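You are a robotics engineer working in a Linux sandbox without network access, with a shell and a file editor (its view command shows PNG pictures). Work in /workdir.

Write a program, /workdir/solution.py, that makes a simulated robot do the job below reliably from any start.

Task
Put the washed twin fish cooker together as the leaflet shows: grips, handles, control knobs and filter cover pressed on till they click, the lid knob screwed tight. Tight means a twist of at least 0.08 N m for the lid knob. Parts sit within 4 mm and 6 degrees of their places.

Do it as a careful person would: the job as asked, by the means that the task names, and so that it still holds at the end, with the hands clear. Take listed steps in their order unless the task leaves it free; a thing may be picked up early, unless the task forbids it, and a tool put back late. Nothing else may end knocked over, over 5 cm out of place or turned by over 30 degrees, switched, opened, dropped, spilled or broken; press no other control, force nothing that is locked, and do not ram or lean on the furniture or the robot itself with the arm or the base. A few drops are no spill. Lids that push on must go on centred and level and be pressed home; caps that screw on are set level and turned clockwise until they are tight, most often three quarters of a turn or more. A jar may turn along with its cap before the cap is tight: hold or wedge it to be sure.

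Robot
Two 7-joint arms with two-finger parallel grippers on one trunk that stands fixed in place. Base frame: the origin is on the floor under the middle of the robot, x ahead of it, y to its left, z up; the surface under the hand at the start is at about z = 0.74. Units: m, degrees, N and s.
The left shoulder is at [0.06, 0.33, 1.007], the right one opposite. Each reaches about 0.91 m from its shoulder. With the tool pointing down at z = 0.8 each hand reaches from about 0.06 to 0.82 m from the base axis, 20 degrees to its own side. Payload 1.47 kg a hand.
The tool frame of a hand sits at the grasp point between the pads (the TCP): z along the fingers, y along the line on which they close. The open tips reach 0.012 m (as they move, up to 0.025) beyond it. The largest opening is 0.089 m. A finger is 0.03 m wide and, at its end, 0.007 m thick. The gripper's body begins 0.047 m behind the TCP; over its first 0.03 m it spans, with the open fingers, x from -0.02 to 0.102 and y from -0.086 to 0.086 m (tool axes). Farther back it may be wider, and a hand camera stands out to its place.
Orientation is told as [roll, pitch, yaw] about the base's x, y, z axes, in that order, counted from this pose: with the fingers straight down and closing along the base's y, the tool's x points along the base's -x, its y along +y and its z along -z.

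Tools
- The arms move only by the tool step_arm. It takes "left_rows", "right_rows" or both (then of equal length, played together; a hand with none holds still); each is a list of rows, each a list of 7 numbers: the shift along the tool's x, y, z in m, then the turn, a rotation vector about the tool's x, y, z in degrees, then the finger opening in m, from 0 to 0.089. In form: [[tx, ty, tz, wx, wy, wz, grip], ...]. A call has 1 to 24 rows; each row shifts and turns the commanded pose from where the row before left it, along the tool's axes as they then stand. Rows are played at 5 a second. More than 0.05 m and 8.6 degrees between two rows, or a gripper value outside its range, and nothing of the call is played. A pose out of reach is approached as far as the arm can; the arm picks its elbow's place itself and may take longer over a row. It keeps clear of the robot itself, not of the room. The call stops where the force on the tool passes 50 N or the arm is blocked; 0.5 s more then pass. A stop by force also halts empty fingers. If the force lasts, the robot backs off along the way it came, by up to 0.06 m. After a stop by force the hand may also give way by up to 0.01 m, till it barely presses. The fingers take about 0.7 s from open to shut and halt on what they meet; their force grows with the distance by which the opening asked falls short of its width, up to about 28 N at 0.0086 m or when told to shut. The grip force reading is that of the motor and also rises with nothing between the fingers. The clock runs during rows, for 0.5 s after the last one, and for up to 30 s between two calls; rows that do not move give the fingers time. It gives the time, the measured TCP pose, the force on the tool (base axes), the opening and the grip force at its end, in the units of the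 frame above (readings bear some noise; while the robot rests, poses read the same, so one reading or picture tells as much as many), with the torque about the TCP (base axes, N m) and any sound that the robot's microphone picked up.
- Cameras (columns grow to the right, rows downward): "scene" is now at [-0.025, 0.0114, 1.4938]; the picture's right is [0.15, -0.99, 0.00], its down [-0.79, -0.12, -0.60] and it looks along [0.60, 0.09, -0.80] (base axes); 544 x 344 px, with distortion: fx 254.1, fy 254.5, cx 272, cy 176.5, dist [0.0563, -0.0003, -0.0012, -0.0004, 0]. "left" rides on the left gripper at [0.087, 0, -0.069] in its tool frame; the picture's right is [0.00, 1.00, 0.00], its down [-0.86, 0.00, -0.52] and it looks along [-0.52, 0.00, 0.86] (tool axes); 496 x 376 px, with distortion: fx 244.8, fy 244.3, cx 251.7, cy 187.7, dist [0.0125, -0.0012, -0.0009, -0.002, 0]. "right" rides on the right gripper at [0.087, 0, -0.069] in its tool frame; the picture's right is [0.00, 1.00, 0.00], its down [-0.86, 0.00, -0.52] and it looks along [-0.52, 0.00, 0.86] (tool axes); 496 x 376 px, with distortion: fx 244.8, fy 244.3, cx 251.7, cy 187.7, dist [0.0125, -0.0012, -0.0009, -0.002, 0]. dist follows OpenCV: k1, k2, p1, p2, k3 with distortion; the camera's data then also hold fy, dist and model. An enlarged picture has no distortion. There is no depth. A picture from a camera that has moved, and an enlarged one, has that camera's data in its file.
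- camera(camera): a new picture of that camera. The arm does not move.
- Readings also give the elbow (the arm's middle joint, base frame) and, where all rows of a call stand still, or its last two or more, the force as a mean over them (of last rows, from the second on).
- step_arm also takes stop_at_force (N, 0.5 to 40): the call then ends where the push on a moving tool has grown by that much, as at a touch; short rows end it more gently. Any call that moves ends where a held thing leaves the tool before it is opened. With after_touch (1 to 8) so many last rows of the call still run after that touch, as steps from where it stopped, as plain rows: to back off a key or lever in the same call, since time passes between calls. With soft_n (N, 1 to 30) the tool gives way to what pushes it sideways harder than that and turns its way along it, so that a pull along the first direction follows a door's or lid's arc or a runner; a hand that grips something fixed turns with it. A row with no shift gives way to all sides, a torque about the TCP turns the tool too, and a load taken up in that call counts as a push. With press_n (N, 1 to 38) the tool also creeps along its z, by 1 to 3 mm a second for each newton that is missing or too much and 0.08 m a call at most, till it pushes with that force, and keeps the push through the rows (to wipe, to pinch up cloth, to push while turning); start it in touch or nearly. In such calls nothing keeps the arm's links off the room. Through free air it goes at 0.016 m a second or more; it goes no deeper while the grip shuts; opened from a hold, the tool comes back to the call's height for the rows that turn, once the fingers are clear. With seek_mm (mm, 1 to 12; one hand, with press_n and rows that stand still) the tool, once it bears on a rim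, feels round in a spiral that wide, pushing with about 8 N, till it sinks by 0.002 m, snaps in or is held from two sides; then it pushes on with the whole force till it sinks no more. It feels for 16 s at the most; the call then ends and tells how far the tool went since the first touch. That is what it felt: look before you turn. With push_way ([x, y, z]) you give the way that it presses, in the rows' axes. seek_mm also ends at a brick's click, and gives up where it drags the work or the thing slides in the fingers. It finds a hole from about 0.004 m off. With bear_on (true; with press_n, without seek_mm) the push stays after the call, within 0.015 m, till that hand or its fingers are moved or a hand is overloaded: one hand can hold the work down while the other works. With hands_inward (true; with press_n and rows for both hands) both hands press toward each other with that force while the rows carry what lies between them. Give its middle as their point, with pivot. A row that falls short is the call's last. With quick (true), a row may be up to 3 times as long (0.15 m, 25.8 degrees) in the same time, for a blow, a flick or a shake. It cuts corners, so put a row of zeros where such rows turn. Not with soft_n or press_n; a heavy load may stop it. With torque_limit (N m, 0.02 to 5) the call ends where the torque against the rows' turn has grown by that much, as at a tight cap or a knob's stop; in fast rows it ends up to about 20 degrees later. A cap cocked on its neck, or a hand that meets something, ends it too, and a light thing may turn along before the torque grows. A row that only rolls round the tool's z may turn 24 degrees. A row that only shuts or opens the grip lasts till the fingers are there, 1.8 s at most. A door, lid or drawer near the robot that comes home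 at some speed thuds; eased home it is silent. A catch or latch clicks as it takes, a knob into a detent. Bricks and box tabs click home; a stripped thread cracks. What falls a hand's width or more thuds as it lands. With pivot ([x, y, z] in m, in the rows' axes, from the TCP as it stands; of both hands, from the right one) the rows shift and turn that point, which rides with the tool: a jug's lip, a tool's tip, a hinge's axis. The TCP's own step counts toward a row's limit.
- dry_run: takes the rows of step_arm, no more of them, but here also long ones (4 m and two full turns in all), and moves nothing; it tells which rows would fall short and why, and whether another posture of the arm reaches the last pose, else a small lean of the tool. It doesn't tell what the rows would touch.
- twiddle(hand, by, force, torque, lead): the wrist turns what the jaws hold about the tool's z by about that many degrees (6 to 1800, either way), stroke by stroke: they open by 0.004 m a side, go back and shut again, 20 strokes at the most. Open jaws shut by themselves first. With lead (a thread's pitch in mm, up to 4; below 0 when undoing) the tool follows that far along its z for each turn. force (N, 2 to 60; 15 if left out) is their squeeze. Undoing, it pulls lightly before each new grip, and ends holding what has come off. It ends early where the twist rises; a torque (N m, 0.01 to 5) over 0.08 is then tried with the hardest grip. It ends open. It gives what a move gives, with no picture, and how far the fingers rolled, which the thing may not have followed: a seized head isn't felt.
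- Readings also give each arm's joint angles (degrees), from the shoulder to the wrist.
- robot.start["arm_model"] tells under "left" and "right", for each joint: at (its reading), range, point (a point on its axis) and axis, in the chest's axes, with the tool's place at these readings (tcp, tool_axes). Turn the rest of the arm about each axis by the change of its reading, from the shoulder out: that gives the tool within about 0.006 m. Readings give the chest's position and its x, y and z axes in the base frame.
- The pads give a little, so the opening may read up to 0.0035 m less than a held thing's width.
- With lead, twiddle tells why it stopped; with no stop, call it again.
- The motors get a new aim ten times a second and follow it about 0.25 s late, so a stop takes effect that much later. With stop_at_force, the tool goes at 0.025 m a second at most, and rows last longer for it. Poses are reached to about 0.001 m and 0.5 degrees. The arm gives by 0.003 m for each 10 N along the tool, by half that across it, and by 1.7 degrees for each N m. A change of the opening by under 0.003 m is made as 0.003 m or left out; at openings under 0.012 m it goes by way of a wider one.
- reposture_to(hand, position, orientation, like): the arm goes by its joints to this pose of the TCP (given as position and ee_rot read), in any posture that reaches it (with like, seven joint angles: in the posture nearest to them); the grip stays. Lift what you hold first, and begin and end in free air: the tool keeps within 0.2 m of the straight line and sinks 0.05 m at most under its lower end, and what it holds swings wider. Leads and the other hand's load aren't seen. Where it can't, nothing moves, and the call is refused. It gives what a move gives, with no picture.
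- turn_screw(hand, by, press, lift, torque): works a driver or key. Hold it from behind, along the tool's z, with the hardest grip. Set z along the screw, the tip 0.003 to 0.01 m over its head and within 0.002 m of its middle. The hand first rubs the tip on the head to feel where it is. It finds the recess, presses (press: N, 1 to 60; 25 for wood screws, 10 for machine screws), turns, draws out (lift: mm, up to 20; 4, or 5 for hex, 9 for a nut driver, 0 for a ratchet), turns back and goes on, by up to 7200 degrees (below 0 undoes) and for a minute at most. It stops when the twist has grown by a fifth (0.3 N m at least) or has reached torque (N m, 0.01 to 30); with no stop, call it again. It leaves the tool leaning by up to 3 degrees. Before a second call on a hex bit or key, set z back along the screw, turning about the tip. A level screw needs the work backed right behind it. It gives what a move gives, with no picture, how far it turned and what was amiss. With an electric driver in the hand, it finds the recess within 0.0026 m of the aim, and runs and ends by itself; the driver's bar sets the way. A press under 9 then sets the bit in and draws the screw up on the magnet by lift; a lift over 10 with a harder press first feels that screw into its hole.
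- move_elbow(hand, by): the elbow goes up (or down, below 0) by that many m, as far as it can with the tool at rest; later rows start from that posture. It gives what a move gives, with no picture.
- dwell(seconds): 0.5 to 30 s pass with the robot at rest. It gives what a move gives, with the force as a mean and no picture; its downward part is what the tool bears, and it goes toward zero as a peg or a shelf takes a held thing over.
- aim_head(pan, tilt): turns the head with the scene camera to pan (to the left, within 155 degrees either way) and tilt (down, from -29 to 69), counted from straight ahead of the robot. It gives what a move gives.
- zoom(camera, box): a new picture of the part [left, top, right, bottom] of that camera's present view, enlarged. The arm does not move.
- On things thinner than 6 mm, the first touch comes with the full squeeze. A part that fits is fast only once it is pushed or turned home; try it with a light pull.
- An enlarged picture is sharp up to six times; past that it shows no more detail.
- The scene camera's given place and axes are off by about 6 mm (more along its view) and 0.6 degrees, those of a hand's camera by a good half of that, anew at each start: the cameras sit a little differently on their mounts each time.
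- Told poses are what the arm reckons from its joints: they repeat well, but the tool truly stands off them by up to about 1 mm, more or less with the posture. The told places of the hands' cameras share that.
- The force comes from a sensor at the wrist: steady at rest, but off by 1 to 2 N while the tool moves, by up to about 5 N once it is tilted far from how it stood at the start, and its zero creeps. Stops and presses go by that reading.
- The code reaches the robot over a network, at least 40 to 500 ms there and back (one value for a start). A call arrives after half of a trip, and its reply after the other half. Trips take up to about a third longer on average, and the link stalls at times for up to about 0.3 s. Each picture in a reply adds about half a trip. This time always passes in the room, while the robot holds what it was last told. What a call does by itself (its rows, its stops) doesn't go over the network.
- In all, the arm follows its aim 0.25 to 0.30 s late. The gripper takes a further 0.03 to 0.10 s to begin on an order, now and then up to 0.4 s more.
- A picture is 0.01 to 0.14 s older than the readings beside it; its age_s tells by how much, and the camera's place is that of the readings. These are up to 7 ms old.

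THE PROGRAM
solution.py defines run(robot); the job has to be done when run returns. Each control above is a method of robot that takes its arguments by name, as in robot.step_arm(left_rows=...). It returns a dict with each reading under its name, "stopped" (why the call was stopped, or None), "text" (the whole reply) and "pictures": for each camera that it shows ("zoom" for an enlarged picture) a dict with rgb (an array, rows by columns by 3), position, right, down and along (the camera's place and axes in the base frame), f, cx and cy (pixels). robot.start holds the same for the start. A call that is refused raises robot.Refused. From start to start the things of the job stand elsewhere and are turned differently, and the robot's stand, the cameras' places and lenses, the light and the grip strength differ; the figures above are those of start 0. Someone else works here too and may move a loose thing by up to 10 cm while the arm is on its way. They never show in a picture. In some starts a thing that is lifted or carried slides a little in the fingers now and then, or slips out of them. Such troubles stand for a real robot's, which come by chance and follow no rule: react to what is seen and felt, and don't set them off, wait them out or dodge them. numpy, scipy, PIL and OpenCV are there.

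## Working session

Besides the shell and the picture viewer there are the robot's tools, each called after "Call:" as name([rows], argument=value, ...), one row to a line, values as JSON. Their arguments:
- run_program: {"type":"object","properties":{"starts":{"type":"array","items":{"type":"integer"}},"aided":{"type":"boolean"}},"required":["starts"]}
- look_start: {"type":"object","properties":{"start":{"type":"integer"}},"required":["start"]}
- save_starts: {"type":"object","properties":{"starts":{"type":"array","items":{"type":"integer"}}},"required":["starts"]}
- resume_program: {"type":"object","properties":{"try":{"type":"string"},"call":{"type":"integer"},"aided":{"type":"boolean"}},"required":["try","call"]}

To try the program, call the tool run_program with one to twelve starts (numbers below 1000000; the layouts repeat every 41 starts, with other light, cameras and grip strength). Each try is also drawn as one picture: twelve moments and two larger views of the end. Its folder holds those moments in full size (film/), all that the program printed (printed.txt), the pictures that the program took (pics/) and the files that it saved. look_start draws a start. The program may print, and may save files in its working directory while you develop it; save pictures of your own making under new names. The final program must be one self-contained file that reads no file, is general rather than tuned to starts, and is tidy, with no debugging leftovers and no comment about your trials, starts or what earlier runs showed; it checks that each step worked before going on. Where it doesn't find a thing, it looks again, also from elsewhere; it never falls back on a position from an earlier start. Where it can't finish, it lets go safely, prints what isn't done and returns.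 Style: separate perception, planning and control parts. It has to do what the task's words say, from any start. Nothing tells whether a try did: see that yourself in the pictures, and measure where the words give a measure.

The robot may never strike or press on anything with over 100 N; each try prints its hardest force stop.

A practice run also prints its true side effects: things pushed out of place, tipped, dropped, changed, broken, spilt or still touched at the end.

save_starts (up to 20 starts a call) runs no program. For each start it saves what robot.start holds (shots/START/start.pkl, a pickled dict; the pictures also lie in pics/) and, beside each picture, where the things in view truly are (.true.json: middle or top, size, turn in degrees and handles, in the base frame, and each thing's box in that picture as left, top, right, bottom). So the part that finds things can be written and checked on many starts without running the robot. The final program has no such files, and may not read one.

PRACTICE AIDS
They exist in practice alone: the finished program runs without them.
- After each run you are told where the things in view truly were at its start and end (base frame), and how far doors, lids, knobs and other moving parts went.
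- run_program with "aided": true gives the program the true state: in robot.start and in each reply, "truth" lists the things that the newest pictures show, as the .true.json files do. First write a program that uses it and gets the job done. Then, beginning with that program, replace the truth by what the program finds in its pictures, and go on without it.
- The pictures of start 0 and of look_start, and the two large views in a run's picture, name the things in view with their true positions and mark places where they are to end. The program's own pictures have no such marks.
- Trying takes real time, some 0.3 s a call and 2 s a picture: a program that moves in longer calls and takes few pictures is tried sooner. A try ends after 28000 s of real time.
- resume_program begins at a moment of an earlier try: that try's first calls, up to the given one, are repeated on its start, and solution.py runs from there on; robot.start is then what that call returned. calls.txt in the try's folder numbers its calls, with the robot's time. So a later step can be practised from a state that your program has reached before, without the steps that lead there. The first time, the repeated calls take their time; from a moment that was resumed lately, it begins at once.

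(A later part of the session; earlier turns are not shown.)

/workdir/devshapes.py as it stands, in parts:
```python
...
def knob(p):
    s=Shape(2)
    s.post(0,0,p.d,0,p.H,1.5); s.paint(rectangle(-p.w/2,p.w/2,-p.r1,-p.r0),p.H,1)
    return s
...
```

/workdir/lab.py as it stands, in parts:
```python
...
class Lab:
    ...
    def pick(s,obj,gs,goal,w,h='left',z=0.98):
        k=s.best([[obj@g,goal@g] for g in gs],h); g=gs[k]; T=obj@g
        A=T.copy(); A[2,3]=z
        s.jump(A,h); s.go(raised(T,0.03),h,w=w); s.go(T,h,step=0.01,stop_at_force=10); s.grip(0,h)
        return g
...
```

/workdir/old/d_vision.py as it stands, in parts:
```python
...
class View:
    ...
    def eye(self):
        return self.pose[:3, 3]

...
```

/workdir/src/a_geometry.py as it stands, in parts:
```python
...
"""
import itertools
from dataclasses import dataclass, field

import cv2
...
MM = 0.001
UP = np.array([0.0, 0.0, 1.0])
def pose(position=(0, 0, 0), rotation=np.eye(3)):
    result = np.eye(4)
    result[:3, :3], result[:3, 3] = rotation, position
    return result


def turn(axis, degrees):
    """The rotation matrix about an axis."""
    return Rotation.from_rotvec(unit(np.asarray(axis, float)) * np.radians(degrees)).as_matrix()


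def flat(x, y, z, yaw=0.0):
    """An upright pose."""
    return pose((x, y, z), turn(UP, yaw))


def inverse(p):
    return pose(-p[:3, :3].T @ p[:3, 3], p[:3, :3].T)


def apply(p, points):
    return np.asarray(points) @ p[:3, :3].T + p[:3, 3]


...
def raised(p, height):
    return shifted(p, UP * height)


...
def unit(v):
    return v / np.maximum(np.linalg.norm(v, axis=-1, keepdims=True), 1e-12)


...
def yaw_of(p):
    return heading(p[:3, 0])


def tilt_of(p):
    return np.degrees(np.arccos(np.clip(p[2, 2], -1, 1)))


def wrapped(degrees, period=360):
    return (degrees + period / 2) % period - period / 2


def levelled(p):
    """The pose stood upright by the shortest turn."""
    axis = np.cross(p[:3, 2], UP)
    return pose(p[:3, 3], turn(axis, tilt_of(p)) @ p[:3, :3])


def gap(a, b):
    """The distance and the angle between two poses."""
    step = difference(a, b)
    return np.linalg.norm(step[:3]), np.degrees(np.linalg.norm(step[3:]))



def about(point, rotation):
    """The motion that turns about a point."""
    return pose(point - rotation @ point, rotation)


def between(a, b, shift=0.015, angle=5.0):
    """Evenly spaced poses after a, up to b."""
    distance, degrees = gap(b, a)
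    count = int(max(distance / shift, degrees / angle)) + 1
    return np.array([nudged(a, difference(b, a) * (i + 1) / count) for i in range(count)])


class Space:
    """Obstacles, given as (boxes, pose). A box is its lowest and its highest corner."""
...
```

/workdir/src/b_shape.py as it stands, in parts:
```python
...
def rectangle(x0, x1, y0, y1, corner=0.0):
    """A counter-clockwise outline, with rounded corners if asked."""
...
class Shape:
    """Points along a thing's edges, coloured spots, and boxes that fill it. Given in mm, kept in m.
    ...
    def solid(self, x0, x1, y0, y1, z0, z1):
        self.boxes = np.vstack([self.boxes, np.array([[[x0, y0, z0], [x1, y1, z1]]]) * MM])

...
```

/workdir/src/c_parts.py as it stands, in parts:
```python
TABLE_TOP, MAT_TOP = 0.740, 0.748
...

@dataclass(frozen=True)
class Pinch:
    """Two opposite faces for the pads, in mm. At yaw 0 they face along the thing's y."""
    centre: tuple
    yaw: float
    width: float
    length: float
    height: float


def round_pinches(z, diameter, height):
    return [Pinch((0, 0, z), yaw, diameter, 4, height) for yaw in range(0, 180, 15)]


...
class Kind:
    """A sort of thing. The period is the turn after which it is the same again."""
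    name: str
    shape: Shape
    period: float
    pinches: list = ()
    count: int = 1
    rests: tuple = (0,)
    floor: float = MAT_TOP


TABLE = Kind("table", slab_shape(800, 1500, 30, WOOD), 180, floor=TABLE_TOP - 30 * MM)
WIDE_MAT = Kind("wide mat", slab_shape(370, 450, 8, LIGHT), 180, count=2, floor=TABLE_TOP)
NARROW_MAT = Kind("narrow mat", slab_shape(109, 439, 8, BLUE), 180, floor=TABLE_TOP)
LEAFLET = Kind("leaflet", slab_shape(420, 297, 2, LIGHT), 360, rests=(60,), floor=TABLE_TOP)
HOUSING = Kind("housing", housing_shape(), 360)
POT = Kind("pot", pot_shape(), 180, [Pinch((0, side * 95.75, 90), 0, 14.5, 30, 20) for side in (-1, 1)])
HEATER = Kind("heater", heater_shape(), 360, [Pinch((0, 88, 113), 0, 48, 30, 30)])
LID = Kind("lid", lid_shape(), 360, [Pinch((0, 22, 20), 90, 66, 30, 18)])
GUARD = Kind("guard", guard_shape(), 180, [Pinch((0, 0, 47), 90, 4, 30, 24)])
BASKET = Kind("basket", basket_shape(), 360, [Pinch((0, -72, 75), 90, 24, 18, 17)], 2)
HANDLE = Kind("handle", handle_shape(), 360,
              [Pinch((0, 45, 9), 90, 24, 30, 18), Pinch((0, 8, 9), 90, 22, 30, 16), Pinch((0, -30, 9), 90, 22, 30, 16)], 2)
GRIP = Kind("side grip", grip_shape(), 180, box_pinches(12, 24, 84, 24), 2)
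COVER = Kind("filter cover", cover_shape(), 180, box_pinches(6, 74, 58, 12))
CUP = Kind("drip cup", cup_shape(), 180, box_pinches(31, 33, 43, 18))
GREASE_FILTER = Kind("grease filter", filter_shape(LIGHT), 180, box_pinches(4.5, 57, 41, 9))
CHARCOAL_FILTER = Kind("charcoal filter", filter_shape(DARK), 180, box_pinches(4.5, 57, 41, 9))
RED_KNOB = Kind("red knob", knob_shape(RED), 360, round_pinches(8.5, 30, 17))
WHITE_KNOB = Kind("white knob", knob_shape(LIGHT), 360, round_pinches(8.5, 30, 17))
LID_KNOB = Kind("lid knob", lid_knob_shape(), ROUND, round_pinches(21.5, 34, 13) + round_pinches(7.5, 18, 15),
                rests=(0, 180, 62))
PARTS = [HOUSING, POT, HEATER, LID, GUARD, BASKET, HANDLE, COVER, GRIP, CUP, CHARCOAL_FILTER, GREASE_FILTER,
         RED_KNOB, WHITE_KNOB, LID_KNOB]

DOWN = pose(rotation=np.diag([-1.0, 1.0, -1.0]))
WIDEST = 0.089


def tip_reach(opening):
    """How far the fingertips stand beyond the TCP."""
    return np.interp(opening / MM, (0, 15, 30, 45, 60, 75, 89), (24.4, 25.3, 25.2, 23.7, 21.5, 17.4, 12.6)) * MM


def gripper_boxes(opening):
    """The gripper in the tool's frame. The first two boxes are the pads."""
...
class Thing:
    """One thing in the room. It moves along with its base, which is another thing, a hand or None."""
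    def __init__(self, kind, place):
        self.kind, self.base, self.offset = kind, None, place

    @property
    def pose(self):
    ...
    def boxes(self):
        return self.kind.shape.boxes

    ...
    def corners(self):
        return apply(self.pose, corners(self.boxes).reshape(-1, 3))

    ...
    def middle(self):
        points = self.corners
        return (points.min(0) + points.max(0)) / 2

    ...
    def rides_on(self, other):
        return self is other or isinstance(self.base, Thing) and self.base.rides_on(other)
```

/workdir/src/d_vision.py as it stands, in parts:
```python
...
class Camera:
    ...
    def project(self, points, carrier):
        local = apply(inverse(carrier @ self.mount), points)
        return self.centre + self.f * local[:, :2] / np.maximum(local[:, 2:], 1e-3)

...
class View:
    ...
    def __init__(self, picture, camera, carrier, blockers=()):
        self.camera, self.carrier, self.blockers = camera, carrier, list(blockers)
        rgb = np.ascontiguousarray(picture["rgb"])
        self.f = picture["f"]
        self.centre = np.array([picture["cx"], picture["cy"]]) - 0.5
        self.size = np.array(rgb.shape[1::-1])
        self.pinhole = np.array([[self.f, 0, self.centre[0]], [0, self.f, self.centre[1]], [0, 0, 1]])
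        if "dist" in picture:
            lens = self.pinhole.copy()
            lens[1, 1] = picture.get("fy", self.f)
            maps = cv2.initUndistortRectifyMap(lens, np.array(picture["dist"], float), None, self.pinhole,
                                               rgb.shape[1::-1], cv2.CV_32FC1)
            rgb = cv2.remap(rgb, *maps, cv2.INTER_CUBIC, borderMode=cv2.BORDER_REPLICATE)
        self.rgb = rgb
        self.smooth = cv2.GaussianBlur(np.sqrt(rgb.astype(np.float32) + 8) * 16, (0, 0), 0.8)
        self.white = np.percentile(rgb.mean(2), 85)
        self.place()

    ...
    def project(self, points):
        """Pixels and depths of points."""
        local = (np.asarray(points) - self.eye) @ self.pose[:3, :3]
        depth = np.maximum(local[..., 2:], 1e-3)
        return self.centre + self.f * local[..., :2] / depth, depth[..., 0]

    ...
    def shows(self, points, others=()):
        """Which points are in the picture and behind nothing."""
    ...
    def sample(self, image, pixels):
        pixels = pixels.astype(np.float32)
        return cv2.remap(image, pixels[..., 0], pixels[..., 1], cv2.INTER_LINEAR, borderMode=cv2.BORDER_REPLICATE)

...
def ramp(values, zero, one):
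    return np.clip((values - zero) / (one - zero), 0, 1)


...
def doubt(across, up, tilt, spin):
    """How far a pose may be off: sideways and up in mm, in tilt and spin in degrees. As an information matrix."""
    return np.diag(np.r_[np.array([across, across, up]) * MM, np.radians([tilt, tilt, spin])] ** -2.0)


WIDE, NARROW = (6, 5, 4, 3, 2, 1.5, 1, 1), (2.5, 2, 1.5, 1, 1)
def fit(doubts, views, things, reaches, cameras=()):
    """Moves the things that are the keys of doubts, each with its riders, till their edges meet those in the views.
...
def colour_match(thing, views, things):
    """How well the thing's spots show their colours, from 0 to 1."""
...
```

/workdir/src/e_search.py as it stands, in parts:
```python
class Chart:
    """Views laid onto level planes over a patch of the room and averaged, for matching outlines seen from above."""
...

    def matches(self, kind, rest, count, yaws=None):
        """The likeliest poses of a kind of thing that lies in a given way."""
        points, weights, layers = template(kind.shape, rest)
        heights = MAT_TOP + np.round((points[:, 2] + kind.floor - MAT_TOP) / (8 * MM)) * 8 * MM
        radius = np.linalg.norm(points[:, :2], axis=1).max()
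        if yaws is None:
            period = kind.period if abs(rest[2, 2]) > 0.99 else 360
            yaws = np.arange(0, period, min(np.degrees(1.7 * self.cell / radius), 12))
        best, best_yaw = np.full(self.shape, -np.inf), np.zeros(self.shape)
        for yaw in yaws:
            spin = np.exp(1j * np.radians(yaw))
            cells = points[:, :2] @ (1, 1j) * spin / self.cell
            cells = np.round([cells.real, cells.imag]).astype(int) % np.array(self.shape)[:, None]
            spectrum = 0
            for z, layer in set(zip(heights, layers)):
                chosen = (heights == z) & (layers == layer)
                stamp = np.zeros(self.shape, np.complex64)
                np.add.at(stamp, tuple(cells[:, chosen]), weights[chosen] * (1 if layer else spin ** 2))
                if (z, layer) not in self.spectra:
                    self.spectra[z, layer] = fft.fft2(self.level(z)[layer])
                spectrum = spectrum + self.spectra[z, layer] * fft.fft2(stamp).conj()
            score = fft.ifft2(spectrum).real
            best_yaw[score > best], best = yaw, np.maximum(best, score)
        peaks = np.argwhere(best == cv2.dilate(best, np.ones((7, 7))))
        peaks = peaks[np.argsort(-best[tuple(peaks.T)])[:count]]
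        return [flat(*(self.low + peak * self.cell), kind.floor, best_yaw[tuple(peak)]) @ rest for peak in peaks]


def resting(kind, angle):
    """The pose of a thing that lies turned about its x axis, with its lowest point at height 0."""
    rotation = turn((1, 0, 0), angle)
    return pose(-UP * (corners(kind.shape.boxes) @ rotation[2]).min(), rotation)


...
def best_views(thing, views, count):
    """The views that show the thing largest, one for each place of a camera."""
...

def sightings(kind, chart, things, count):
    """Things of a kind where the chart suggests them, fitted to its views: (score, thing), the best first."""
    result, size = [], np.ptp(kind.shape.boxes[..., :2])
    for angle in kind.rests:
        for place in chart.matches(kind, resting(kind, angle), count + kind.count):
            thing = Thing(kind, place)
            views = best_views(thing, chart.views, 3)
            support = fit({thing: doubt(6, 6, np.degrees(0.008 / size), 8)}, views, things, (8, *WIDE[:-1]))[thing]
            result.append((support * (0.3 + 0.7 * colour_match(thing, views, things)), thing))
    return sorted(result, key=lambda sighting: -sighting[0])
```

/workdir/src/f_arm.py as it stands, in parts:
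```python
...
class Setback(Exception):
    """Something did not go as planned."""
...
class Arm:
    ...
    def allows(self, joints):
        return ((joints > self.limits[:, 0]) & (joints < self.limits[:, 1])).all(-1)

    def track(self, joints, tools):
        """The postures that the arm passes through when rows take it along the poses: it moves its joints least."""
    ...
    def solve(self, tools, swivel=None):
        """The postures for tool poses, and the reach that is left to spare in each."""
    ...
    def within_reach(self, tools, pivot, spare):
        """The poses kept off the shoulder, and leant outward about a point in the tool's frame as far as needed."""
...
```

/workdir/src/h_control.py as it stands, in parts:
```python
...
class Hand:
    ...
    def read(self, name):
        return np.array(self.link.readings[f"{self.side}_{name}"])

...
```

```bash
cd /workdir && python - <<'E'
s=open('src/e_search.py').read()
s=s[:s.index('def sightings')]
s=s.replace("    def matches(self, kind, rest, count, yaws=None):\n        \"\"\"The likeliest poses of a kind of thing that lies in a given way.\"\"\"","    def matches(self, kind, rest, floor):\n        \"\"\"The poses of a kind of thing that lies in a given way at a given height, the likeliest first.\"\"\"")
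s=s.replace('''        if yaws is None:
            period = kind.period if abs(rest[2, 2]) > 0.99 else 360
            yaws = np.arange(0, period, min(np.degrees(1.7 * self.cell / radius), 12))
''','''        span = kind.yaws or (0, kind.period if abs(rest[2, 2]) > 0.99 else 360)
        yaws = np.arange(*span, min(np.degrees(1.7 * self.cell / radius), 12))
''')
s=s.replace("points[:, 2] + kind.floor - MAT_TOP","points[:, 2] + floor - MAT_TOP").replace("self.cell), kind.floor, best_yaw","self.cell), floor, best_yaw").replace("[:count]]\n        return [flat","[:60]]\n        return [flat")
s+='''def turn_to_pointer(knob, views, things):
    """Turns a knob's pose to the line on its top."""
    angles = np.arange(0, 360, 2)
    sines, cosines = np.sin(np.radians(angles)), np.cos(np.radians(angles))
    local = np.array([np.c_[r * sines, -r * cosines, np.full(len(angles), 17.2)] for r in range(5, 12)])
    points, total = apply(knob.pose, local * MM), np.zeros(len(angles))
    for view in views:
        colours = view.sample(view.smooth, view.project(points)[0])
        sides = [np.roll(colours, steps, 1) - colours for steps in (-11, 11)]
        ridge = np.sqrt(np.maximum(sides[0] * sides[1], 0)).mean(2)
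        shown = view.shows(points.reshape(-1, 3), [thing for thing in things if thing is not knob])
        total += np.median(ridge * shown.reshape(ridge.shape), 0)
    total = sum(np.roll(total, steps) for steps in range(-3, 4))
    knob.pose = knob.pose @ flat(0, 0, 0, angles[total.argmax()])


class Scene:
    """What is known about the room: the parts, and the fixtures that are to be left alone."""

    def __init__(self):
        self.parts, self.fixtures = [], []

    def all(self, kind):
        return [thing for thing in self.parts + self.fixtures if thing.kind is kind]

    def on_table(self, points, margin=0.0):
        table = self.all(TABLE)[0]
        return (np.abs(apply(inverse(table.pose), points)[..., :2]) < table.boxes[0, 1, :2] - margin).all(-1)

    def floors(self, places, boxes):
        """The height of what lies under the boxes in each of the poses, and whether it is even."""
        outline = rectangle(*np.c_[boxes[:, 0].min(0) - 3 * MM, boxes[:, 1].max(0) + 3 * MM][:2].ravel())
        rim = np.vstack([np.linspace(a, b, 6) for a, b in zip(outline, np.roll(outline, 1, 0))])
        points = np.array([apply(place, np.c_[rim, np.zeros(len(rim))]) for place in places])
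        on_mat = np.zeros(points.shape[:2], bool)
        for mat in self.all(WIDE_MAT) + self.all(NARROW_MAT):
            on_mat |= (np.abs(apply(inverse(mat.pose), points)[..., :2]) < mat.boxes[0, 1, :2]).all(-1)
        return np.where(on_mat.any(1), MAT_TOP, TABLE_TOP), on_mat.any(1) == on_mat.all(1)

    def vacant(self, thing):
        """Whether a thing that seems to be seen is over the table, and not where another is known to be."""
        if thing.kind is TABLE:
            return True
        peers = self.parts if thing.kind in PARTS else self.all(thing.kind)
        bodies = [(other.boxes, other.pose) for other in peers + self.all(LEAFLET)]
        core = (*thing.middle[:2], thing.corners[:, 2].min()) + np.outer((2 * MM, 7 * MM), UP)
        return self.on_table(thing.middle) and not (bodies and Space(bodies).distance(core).min() < 0)

    def score(self, thing, support, views):
        return support * (0.3 + 0.7 * colour_match(thing, views, self.parts))

    def sight(self, kind, chart, views, rests=None, floors=None):
        """The best match for a kind of thing that isn't known yet, and its score."""
        best, size = (None, 0.0), np.ptp(kind.shape.boxes[..., :2])
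        for angle, floor in itertools.product(rests or kind.rests, floors or [kind.floor]):
            guesses = (Thing(kind, place) for place in chart.matches(kind, resting(kind, angle), floor))
            for thing in itertools.islice(filter(self.vacant, guesses), 4):
                near = best_views(thing, views, 4)
                if kind in PARTS:
                    support = fit({thing: doubt(6, 6, np.degrees(0.008 / size), 8)}, near, self.parts, (8, *WIDE[:-1]))
                else:
                    support = fit({thing: doubt(15, 0.3, 0.05, 3)}, near, self.parts, (14, 12, 9, 6, 4, 3))
                score = self.score(thing, support[thing], near)
                if score > best[1] and self.vacant(thing):
                    best = thing, score
        return best

    def find(self, kinds, views, low, high, cell):
        """Looks in the views for those things of the kinds that aren't known yet."""
        chart = Chart([view for view in views if view.whole], low, high, cell)
        for kind in kinds:
            for _ in range(kind.count - len(self.all(kind))):
                thing, score = self.sight(kind, chart, views)
                if score > (0.3 if kind in PARTS else 0.1):
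                    (self.parts if kind in PARTS else self.fixtures).append(thing)

    def measure(self, thing, views, reaches=WIDE):
        """Refines the pose of a loose thing. Returns how well it matches the views."""
        size = np.ptp(thing.boxes[..., :2])
        support = fit({thing: doubt(4, 3, np.degrees(0.005 / size), 6)}, views, self.parts, reaches)
        upright = levelled(thing.pose)
        bottom = apply(upright, corners(thing.boxes))[..., 2].min()
        (floor,), (even,) = self.floors([upright], thing.boxes)
        if abs(bottom - floor) < 4 * MM and gap(upright, thing.pose)[1] < (12 if even else np.degrees(0.003 / size)):
            thing.pose = raised(upright, floor - bottom)
            support = fit({thing: doubt(3, 0.3, 0.1, 5)}, views, self.parts, NARROW)
        if thing.kind.pointer and thing.pose[2, 2] > 0.5:
            turn_to_pointer(thing, views, self.parts)
            support = fit({thing: doubt(1, 0.3, 0.1, 3)}, views, self.parts, NARROW)
        return self.score(thing, support[thing], views)
'''
open('src/e_search.py','w').write(s)
s=open('src/d_vision.py').read()
s=s.replace('''        if "dist" in picture:
''','''        self.whole = "dist" in picture
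        if self.whole:
''')
open('src/d_vision.py','w').write(s)
s=open('src/a_geometry.py').read()
s=s.replace('''    """The pose stood upright by the shortest turn."""
    axis = np.cross(p[:3, 2], UP)
    return pose(p[:3, 3], turn(axis, tilt_of(p)) @ p[:3, :3])''','''    """The pose turned the shortest way till one of its axes is plumb."""
    axis = p[:3, np.abs(p[2, :3]).argmax()]
    axis = axis * np.sign(axis[2])
    return pose(p[:3, 3], turn(np.cross(axis, UP), np.degrees(np.arccos(min(axis[2], 1)))) @ p[:3, :3])''')
open('src/a_geometry.py','w').write(s)
s=open('src/c_parts.py').read()
s=s.replace('''@dataclass
class Kind:
    """A sort of thing. The period is the turn after which it is the same again."""''','''@dataclass(eq=False)
class Kind:
    """A sort of thing. The period is the turn after which it is the same again.

    The rests are the turns about its x axis in which it may lie, the yaws a range that it is known to face in.
    """''')
s=s.replace("    floor: float = MAT_TOP\n","    floor: float = MAT_TOP\n    yaws: tuple = ()\n    pointer: bool = False\n")
s=s.replace("floor=TABLE_TOP - 30 * MM)","floor=TABLE_TOP - 30 * MM, yaws=(-8, 8))").replace("count=2, floor=TABLE_TOP)","count=2, floor=TABLE_TOP, yaws=(-15, 15))").replace("BLUE), 180, floor=TABLE_TOP)","BLUE), 180, floor=TABLE_TOP, yaws=(-15, 15))").replace("rests=(60,), floor=TABLE_TOP)","rests=(60,), floor=TABLE_TOP, yaws=(-130, -50))")
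s=s.replace("round_pinches(8.5, 30, 17))","round_pinches(8.5, 30, 17), pointer=True)")
s=s.replace("range(0, 180, 15)]","range(0, 180, 30)]")
s=s.replace("Pinch((0, -72, 75), 90, 24, 18, 17)","Pinch((0, -61, 73), 90, 24, 30, 20)")
s=s.replace('''[Pinch((0, side * 95.75, 90), 0, 14.5, 30, 20) for side in (-1, 1)])''','''[Pinch((0, side * 87.3, 81.4), 0, 14, 30, 14, -25 * side) for side in (-1, 1)])''')
s=s.replace('''    """Two opposite faces for the pads, in mm. At yaw 0 they face along the thing's y."""''','''    """Two opposite faces for the pads, in mm. At yaw 0 they face along the thing's y.

    A slanted pinch holds a heavy thing by its flange, with the outer fingertip as a prop under it.
    """''').replace("    height: float\n","    height: float\n    slant: float = 0.0\n")
s=s.replace('''HOUSING = Kind(''','''WALL = Kind("wall", block_shape(-1500, 1500, -1000, -750, -740, 1500), 360)
STAND = Kind("heater stand", block_shape(-68, 68, 61, 115, 0, 64), 360)
HOUSING = Kind(''')
s=s.replace('''@dataclass(frozen=True)
class Pinch''','''def block_shape(*limits):
    s = Shape(8)
    s.solid(*limits)
    return s


@dataclass(frozen=True)
class Pinch''')
open('src/c_parts.py','w').write(s)
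E
cat > src/g_plan.py <<'E'


@dataclass
class Leg:
    """A stretch of a route: tool poses and postures, gone through by rows or in a swing of the joints."""
    tools: np.ndarray
    joints: np.ndarray
    swing: bool = False


class Router:
    """Finds routes for a hand with a given opening and load, which is (boxes, pose in the tool's frame)."""

    MARGIN, TIGHT, ELBOW_MARGIN = 0.014, 0.002, 0.012
    SWING_HEIGHT, CEILING = 1.02, 1.16

    def __init__(self, arm, space, opening, load=None):
        self.arm, self.space, self.boxes, self.load = arm, space, gripper_boxes(opening), load
        self.pivot = apply(load[1], corners(load[0])).mean((0, 1)) if load else np.zeros(3)

    def clearance(self, tools, enough):
        result = self.space.clearance(tools, self.boxes, enough)
        return np.minimum(result, self.space.clearance(tools @ self.load[1], self.load[0], enough)) if self.load else result

    def elbow_room(self, joints):
        return self.space.distance(self.arm.balls(joints)).min(1) - Arm.BALL

    def _passable(self, joints, start):
        """Whether the arm keeps its limits and its distance, or at least gets no nearer to anything than it is."""
        room = min(self.ELBOW_MARGIN, self.elbow_room(start)[0] - 2 * MM)
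        return (self.arm.allows(joints) | ~self.arm.allows(start)).all() and self.elbow_room(joints).min() >= room

    def _glide(self, joints, tools, margin):
        if self.clearance(tools, max(margin, 0) + MM).min() < margin:
            return None
        postures = self.arm.track(joints, tools)
        arrives = gap(self.arm.tools(postures[-1])[0], tools[-1])[0] < 3 * MM
        return Leg(tools, postures) if arrives and self._passable(postures, joints) else None

    def _chain(self, joints, stretches):
        legs = []
        for tools, margin in stretches:
            leg = self._glide(legs[-1].joints[-1] if legs else joints, tools, margin)
            if leg is None:
                return None
            legs.append(leg)
        return legs

    def _margin_at(self, tool):
        return min(self.clearance(tool, self.MARGIN)[0] - 0.5 * MM, self.TIGHT)

    def reachable(self, tools, *ends):
        spare = min(0.012, *self.arm.solve(np.array(ends))[1]) - 1e-4
        return self.arm.within_reach(tools, self.pivot, spare)

    def straight(self, joints, start, goal):
        tools = np.array([*self.reachable(between(start, goal), start, goal)[:-1], goal])
        return self._chain(joints, [(tools, min(self._margin_at(start), self._margin_at(goal)))])

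    def _lift(self, start, goal, height):
        """The tops over start and goal, and the stretches up from the one and down to the other."""
        tops = [raised(end, max(height - end[2, 3], 0)) for end in (start, goal)]
        up = self.reachable(between(start, tops[0]), start, goal)
        down = np.array([*self.reachable([tops[1], *between(tops[1], goal)], start, goal)[:-1], goal])
        return tops, (up, self._margin_at(start)), (down, self._margin_at(goal))

    def by_rows(self, joints, start, goal):
        """Up, across as low as it is safe, and down."""
        for height in np.arange(max(start[2, 3] + 0.02, goal[2, 3]), self.CEILING, 0.015):
            tops, up, down = self._lift(start, goal, height)
            across = self.reachable(self.arm.arc(*tops), start, goal)
            if self.clearance(across, self.MARGIN).min() >= self.MARGIN:
                return self._chain(joints, [up, (across, self.TIGHT), down])
        return None

    def _swing(self, start, goal):
        joints = np.linspace(start, goal, int(np.abs(goal - start).max() / 4) + 2)
        tools = self.arm.tools(joints)
        gaps = self.clearance(tools, 2 * self.MARGIN)
        clear = gaps.min() >= max(min(gaps[0], gaps[-1]) - 3 * MM, self.TIGHT) and self._passable(joints, start)
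        return Leg(tools, joints, True) if clear else None

    def by_swing(self, joints, start, goal):
        """Up, over by the joints, which sets the posture anew, and down."""
        for height in (self.SWING_HEIGHT, self.SWING_HEIGHT + 0.07):
            _, up, down = self._lift(start, goal, height)
            first = self._chain(joints, [up])
            if first is None:
                continue
            risen = first[0].joints[-1]
            for swivel in self.arm.swivels:
                posture = self.arm.solve(down[0][0], swivel)[0][0]
                last = self.arm.allows(posture) and self._chain(posture, [down])
                if not last:
                    continue
                upright = np.r_[0, 0, 0, 100, 0, 70, (risen[6] + posture[6]) / 2]
                for stops in ([risen, posture], [risen, upright, posture]):
                    swings = [self._swing(a, b) for a, b in itertools.pairwise(stops)]
                    if all(swings):
                        swings[-1].tools[-1] = down[0][0]
                        return first + swings + last
        return None

    def route(self, joints, start, goal):
        """The legs from start to goal, or None. The last leg comes down from above the goal."""
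        distance, angle = gap(start, goal)
        sideways = np.linalg.norm((start - goal)[:2, 3])
        ways = [self.by_rows, self.by_swing] if self.load or (distance < 0.1 and angle < 45) else [self.by_swing, self.by_rows]
        if angle < 45 and sideways < 0.01 + 0.8 * abs(start[2, 3] - goal[2, 3]) and sideways < 0.08:
            ways.insert(0, self.straight)
        return next(filter(None, (way(joints, start, goal) for way in ways)), None)


@dataclass(eq=False)
class Grasp:
    """The tool's pose in a thing's frame. Askew pads don't lie flat on its faces."""
    hold: np.ndarray
    width: float
    cost: float
    pinch: Pinch
    askew: bool


@functools.cache
def grasps_of(kind):
    """All the ways to take a kind of thing by its pinches."""
    result, itself = [], Space([(kind.shape.boxes, np.eye(4))])
    for pinch in kind.pinches:
        frame = flat(*np.array(pinch.centre) * MM, pinch.yaw) @ pose(rotation=turn((1, 0, 0), pinch.slant))
        xs, zs = np.meshgrid(np.linspace(-0.45, 0.45, 7) * pinch.length, np.linspace(-0.48, 0.48, 20) * pinch.height)
        pitches = (0,) if pinch.slant else (-5, 5, *range(-180, 180, 10))
        for roll in (0,) if pinch.slant or pinch.length < 10 else (0, -12, 12):
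            width = (pinch.width + pinch.height * np.sin(np.radians(abs(roll)))) * MM
            found = []
            for pitch, flip in itertools.product(pitches, (0, 180)):
                sine, cosine = np.sin(np.radians(pitch)), np.cos(np.radians(pitch))
                aside, ahead = xs * cosine - zs * sine, -xs * sine - zs * cosine
                tool = frame @ pose(rotation=turn((0, 1, 0), pitch) @ turn((1, 0, 0), roll) @ turn(UP, flip)) @ DOWN
                for bite in [7] if pinch.slant else np.arange(-12, max(ahead.max() + 2, 7), 2):
                    covered = ((np.abs(aside) < 15) & (ahead < bite)).mean()
                    if covered > 0.25:
                        cost = 3 * (1 - covered) + 1.5 * bool(roll) + 0.02 * np.linalg.norm(
                            np.subtract(pinch.centre, kind.pinches[0].centre)[:2]) * (not pinch.slant)
                        found.append(Grasp(tool @ pose((0, 0, bite * MM - tip_reach(width))), width, cost, pinch, bool(roll)))
            gaps = itself.clearance([grasp.hold for grasp in found], gripper_boxes(width + 4 * MM), 2 * MM)
            result += [grasp for grasp, room in zip(found, gaps) if room > 1.2 * MM or pinch.slant]
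    return result


def upright_hold(grasp):
    """Where the tool is once it has rolled a slanted pinch upright about the flange's edge."""
    edge = np.array([0, np.sign(grasp.pinch.centre[1]) * 103, 98]) * MM
    return about(edge, turn((1, 0, 0), -grasp.pinch.slant)) @ grasp.hold if grasp.pinch.slant else grasp.hold


@dataclass
class Transfer:
    """A plan to take a thing with a hand and to set it down in a place, or to pass it to the other hand."""
    hand: "Hand"
    grasp: Grasp
    opening: float
    place: np.ndarray
    final: bool = False
    taken_by: Grasp = None


class Planner:
    """Chooses hands, grasps and places from what is known of the scene."""

    HOVER = 0.045

    def __init__(self, scene, hands):
        self.scene, self.hands = scene, hands

    def other(self, hand):
        return self.hands[self.hands[0] is hand]

    def bodies(self, hand, without=None, parked=True):
        """What is in a hand's way, with the other arm parked or as it is."""
        result = [(thing.boxes, thing.pose) for thing in self.scene.parts + self.scene.fixtures
                  if not (without and thing.rides_on(without))]
        result += [(np.array([[(-0.06, -0.06, -0.4), (0.06, 0.06, 0.07)]]), pose(each.arm.shoulder)) for each in self.hands]
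        other = self.other(hand)
        joints = other.arm.solve(other.home)[0] if parked else other.joints
        balls = other.arm.balls(joints)[0]
        return result + [(np.stack([balls - 0.05, balls + 0.05], 1), np.eye(4)),
                         (gripper_boxes(other.width), other.home if parked else other.pose)]

    def router(self, hand):
        load = hand.load and (hand.load.boxes, hand.load.offset)
        return Router(hand.arm, Space(self.bodies(hand, hand.load, False)), hand.width, load)

    def rate(self, hand, thing, place, grasps, rise=0.01, holds=None):
        """What each grasp costs with the thing in a place (inf if it won't do), and the best opening for it."""
        tools = place @ np.reshape([grasp.hold for grasp in grasps] if holds is None else holds, (-1, 4, 4))
        costs, openings = np.full(len(grasps), np.inf), np.zeros(len(grasps))
        tilts = np.degrees(np.arccos(np.clip(-tools[:, 2, 2], -1, 1)))
        usable = np.flatnonzero(tilts < 52)
        if not len(usable):
            return costs, openings
        lifted = tools[usable].copy()
        lifted[:, 2, 3] += rise
        joints, slacks = hand.arm.solve(lifted)
        costs[usable] = np.where(hand.arm.allows(joints) & (slacks > 3 * MM), (tilts[usable] / 30) ** 2
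                                 + ramp(slacks, 0.02, 0) + 1.5 * ramp(np.abs(joints[:, 6]), 120, 167), np.inf)
        bodies = self.bodies(hand, thing)
        around, with_thing = Space(bodies), Space(bodies + [(thing.boxes, place)])
        widths = np.array([grasp.width for grasp in grasps])
        for width in set(widths):
            group = np.flatnonzero(np.isfinite(costs) & (widths == width))
            if len(group):
                shut = around.clearance(tools[group], gripper_boxes(width), 3 * MM)
                costs[group] += np.where(shut > 1.2 * MM, ramp(shut, 3 * MM, 0) * 2, np.inf)
            group = group[np.isfinite(costs[group])]
            if len(group):
                choices = np.unique(np.minimum(width + np.array([5, 8, 13, 22]) * MM, WIDEST))
                way_in = tools[group, None] @ np.array([pose((0, 0, -back)) for back in (0, 0.02, self.HOVER)])
                gaps = np.array([with_thing.clearance(way_in, gripper_boxes(opening), 6 * MM).reshape(-1, 3).min(1)
                                 for opening in choices])
                best = (np.minimum(gaps, 3 * MM) + 0.3 * gaps + 0.01 * choices[:, None]).argmax(0)
                room, openings[group] = gaps[best, np.arange(len(group))], choices[best]
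                costs[group] += np.where(room > 1.2 * MM, ramp(room, 3 * MM, 0) * 2
                                         + ramp(openings[group] - width, 13 * MM, 3 * MM), np.inf)
        usable = np.flatnonzero(np.isfinite(costs))
        if len(usable):
            room = around.distance(hand.arm.balls(hand.arm.solve(tools[usable])[0])).min(1) - Arm.BALL
            costs[usable] += np.where(room > Router.ELBOW_MARGIN, ramp(room, 0.04, 0), np.inf)
        return costs, openings

    def picks(self, hand, thing, grasps):
        """The grasps that can take the thing where it lies, as (cost, grasp, opening), the best first."""
        costs, openings = self.rate(hand, thing, thing.pose, grasps)
        costs = costs + [grasp.cost + thing.failures(grasp) for grasp in grasps]
        return [(costs[i], grasps[i], openings[i]) for i in np.argsort(costs) if np.isfinite(costs[i])]

    def seatings(self, thing, step, seat, grasps):
        """For each grasp that can set the thing on its seat: the cost, and the turn of the seat that suits it."""
        if step.joint == SCREWS:
            grasps = [grasp for grasp in grasps if grasp.hold[2, 2] < -0.999 and grasp.pinch.width == thing.kind.pinches[0].width]
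        grasps, result = [grasp for grasp in grasps if not grasp.askew], {}
        holds = [upright_hold(grasp) for grasp in grasps]
        for yaw in np.arange(0, 360, max(thing.kind.period, 60)):
            costs = self.rate(self.hands[0], thing, seat @ flat(0, 0, 0, yaw), grasps, step.hover, holds)[0]
            for grasp, cost in zip(grasps, costs):
                if cost < result.get(grasp, (np.inf,))[0]:
                    result[grasp] = cost, yaw
        return result

    def can_carry(self, hand, thing, grasp, place):
        router = Router(hand.arm, Space(self.bodies(hand, thing)), grasp.width, (thing.boxes, inverse(grasp.hold)))
        start = thing.pose @ grasp.hold
        return router.route(hand.arm.solve(start)[0][0], start, place @ grasp.hold)

    def direct(self, thing, step, seat, seatings):
        """A transfer by the assembling hand from where the thing lies to its seat."""
        hand = self.hands[0]
        picks = sorted(self.picks(hand, thing, list(seatings)), key=lambda pick: pick[0] + 1.5 * seatings[pick[1]][0])
        for _, grasp, opening in picks[:12]:
            place = seat @ flat(0, 0, 0, seatings[grasp][1])
            if self.can_carry(hand, thing, grasp, raised(place, step.hover)):
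                return Transfer(hand, grasp, opening, place, final=True)
        return None

    def spots(self, hand, thing):
        """Free upright places on the table within the reach of this hand and the assembling one, the best first."""
        reaches = [self.hands[0].arm.shoulder[:2], hand.arm.shoulder[:2]]
        grid = [point for point in itertools.product(np.arange(0.2, 0.76, 0.025), np.arange(-0.4, 0.9, 0.025))
                if all(0.26 < np.linalg.norm(point - shoulder) < 0.7 for shoulder in reaches)]
        places = np.array([flat(x, y, MAT_TOP, 0) for x, y in grid])[:, None] @ np.array(
            [flat(0, 0, 0, yaw) for yaw in range(0, 360, 30)])
        places, outline = places.reshape(-1, 4, 4), np.array([[thing.boxes[:, 0].min(0), thing.boxes[:, 1].max(0)]])
        standing = Space([(other.boxes, other.pose) for other in self.scene.parts + self.scene.fixtures
                          if not other.rides_on(thing) and other.corners[:, 2].max() > MAT_TOP + 4 * MM])
        room = standing.clearance(places, outline, 0.05)
        feet = corners(outline)[0] @ places[:, :3, :3].transpose(0, 2, 1) + places[:, None, :3, 3]
        free = (room > 0.012) & self.scene.on_table(feet, 0.015).all(1)
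        places, room = places[free], room[free]
        if not len(places):
            return places
        places[:, 2, 3], even = self.scene.floors(places, outline + 0.01 * np.array([[-1], [1]]))
        costs = (3 * np.linalg.norm(places[:, :2, 3] - thing.middle[:2], axis=1) + 2 * ramp(room, 0.05, 0.01)
                 + ~even * 0.15 / np.ptp(outline[..., :2])
                 + 0.3 * np.abs(wrapped(np.degrees(np.arctan2(places[:, 1, 0], places[:, 0, 0])) - yaw_of(thing.pose))) / 180
                 + sum(2 * ramp(np.linalg.norm(places[:, :2, 3] - shoulder, axis=1), 0.58, 0.7) for shoulder in reaches))
        return places[np.argsort(costs)]

    def staging(self, hand, thing, picks, seatings):
        """A transfer that stands the thing upright where the assembling hand can take it to its seat."""
        picks = [pick for pick in picks if pick[1].hold[2, 2] < -0.6][:80]
        onward = sorted(seatings, key=lambda grasp: grasp.cost + seatings[grasp][0])[:30]
        grasps, tries = [pick[1] for pick in picks], 0
        for place in self.spots(hand, thing)[:400] if picks else ():
            costs = self.rate(hand, thing, place, grasps)[0] + [pick[0] for pick in picks]
            if not np.isfinite(costs.min()) or (onward and self.rate(self.hands[0], thing, place, onward)[0].min() > 3):
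                continue
            _, grasp, opening = picks[costs.argmin()]
            if self.can_carry(hand, thing, grasp, raised(place, 0.02)):
                return Transfer(hand, grasp, opening, place)
            tries += 1
            if tries > 20:
                break
        return None

    def passing(self, giver, thing, picks):
        """A transfer that holds an overturned thing out to the other hand, which takes it from its top."""
        taker = self.other(giver)
        takes = sorted((grasp for grasp in grasps_of(thing.kind) if grasp.hold[2, 2] < -0.98 and not grasp.askew),
                       key=lambda grasp: grasp.cost - 20 * grasp.hold[2, 2] * -1 + 40)
        across = unit(taker.arm.shoulder - giver.arm.shoulder)
        meeting = (giver.arm.shoulder + taker.arm.shoulder) / 2 + (0.42, 0, 0.07)
        for _, grasp, opening in picks[:30]:
            giving = Space([(gripper_boxes(width), grasp.hold) for width in (grasp.width, grasp.width + 0.012)])
            fitting = [take for take in takes if min(giving.clearance(take.hold, gripper_boxes(width), 4 * MM)[0]
                                                     for width in (take.width, take.width + 0.012)) > 3 * MM]
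            for take, spin in itertools.product(fitting[:4], range(0, 360, 30)):
                line = unit(grasp.hold[:3, 2] - take.hold[:3, 2])
                rotation = turn(across, spin) @ Rotation.align_vectors([across], [line])[0].as_matrix()
                place = pose(meeting, rotation)
                if all(self.can_pose(hand, thing, place @ hold @ pose((0, 0, -back)))
                       for hand, hold in ((giver, grasp.hold), (taker, take.hold)) for back in (0, 0.1)):
                    if self.can_carry(giver, thing, grasp, place):
                        return Transfer(giver, grasp, opening, place, taken_by=take)
        return None

    def can_pose(self, hand, thing, tool):
        joints, slack = hand.arm.solve(tool)
        router = Router(hand.arm, Space(self.bodies(hand, thing)), WIDEST)
        return (slack[0] > 0.02 and hand.arm.allows(joints)[0] and abs(joints[0, 6]) < 130
                and router.clearance(tool, 0.03)[0] > 0.025 and router.elbow_room(joints)[0] > 0.025)

    def transfer(self, thing, step, seat):
        """The next transfer that brings the thing to its seat, or nearer to it."""
        grasps = grasps_of(thing.kind)
        seatings = self.seatings(thing, step, seat, grasps)
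        if not seatings:
            raise Setback(f"the seat of the {thing.kind.name} is out of reach")
        plan = self.direct(thing, step, seat, seatings)
        if plan:
            return plan
        options = [(hand, picks) for hand in self.hands if (picks := self.picks(hand, thing, grasps))]
        options.sort(key=lambda option: option[1][0][0])
        for hand, picks in options:
            plan = plan or self.staging(hand, thing, picks, seatings)
        for hand, picks in options:
            plan = plan or self.passing(hand, thing, picks)
        if plan is None:
            raise Setback(f"no hand can take the {thing.kind.name} where it lies")
        return plan
E
python - <<'E'
s=open('/workdir/src/g_plan.py').read()
s=s.replace("key=lambda grasp: grasp.cost - 20 * grasp.hold[2, 2] * -1 + 40)","key=lambda grasp: grasp.cost + 40 * grasp.hold[2, 2])")
open('/workdir/src/g_plan.py','w').write(s)
s=open('/workdir/src/a_geometry.py').read()
s=s.replace("import itertools\nfrom dataclasses import dataclass, field\n","import functools\nimport itertools\nfrom dataclasses import dataclass\n")
open('/workdir/src/a_geometry.py','w').write(s)
s=open('/workdir/src/c_parts.py').read()
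s=s.replace('''

DOWN = pose(''','''
RESTS, CLICKS, SCREWS = "rests", "clicks", "screws"


@dataclass(frozen=True)
class Step:
    """One part and its seat in the frame of its base, in mm. At entry over the seat it meets pins or a rim."""
    part: Kind
    base: Kind
    seat: tuple
    entry: float
    joint: str = RESTS
    which: int = 0

    @property
    def hover(self):
        return (self.entry + 10) * MM


STEPS = [
    Step(CUP, HOUSING, (141.5, 70, 64), 16),
    Step(GRIP, HOUSING, (-140, -20, 90), 13, CLICKS),
    Step(GRIP, HOUSING, (140, -20, 90), 13, CLICKS),
    Step(POT, HOUSING, (0, 0, 28), 30),
    Step(HEATER, HOUSING, (0, 44, 32), 20),
    Step(RED_KNOB, HEATER, (-38, 88, 128), 10, CLICKS),
    Step(WHITE_KNOB, HEATER, (38, 88, 128), 10, CLICKS),
    Step(GUARD, HOUSING, (0, -5, 46), 5),
    Step(BASKET, HOUSING, (-53, -9, 49), 5),
    Step(BASKET, HOUSING, (53, -9, 49), 5),
    Step(HANDLE, BASKET, (0, -131.7, 83), 11, CLICKS, 0),
    Step(HANDLE, BASKET, (0, -131.7, 83), 11, CLICKS, 1),
    Step(LID, HOUSING, (0, 0, 121), 7),
    Step(GREASE_FILTER, LID, (0, 22, 10.6), 18),
    Step(CHARCOAL_FILTER, LID, (0, 22, 19.6), 9),
    Step(LID_KNOB, LID, (0, -42, 11), 11, SCREWS),
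    Step(COVER, LID, (0, 22, 22), 7, CLICKS),
]

DOWN = pose(''')
s=s.replace('''        self.kind, self.base, self.offset = kind, None, place
''','''        self.kind, self.base, self.offset = kind, None, place
        self.failed = []
''')
s+='''
    def failures(self, grasp):
        """A cost for being like the grasps that have failed on it."""
        return sum(3 * (gap(grasp.hold, hold)[1] < 25) for hold in self.failed)
'''
open('/workdir/src/c_parts.py','w').write(s)
E
```

```text
(no output)
```

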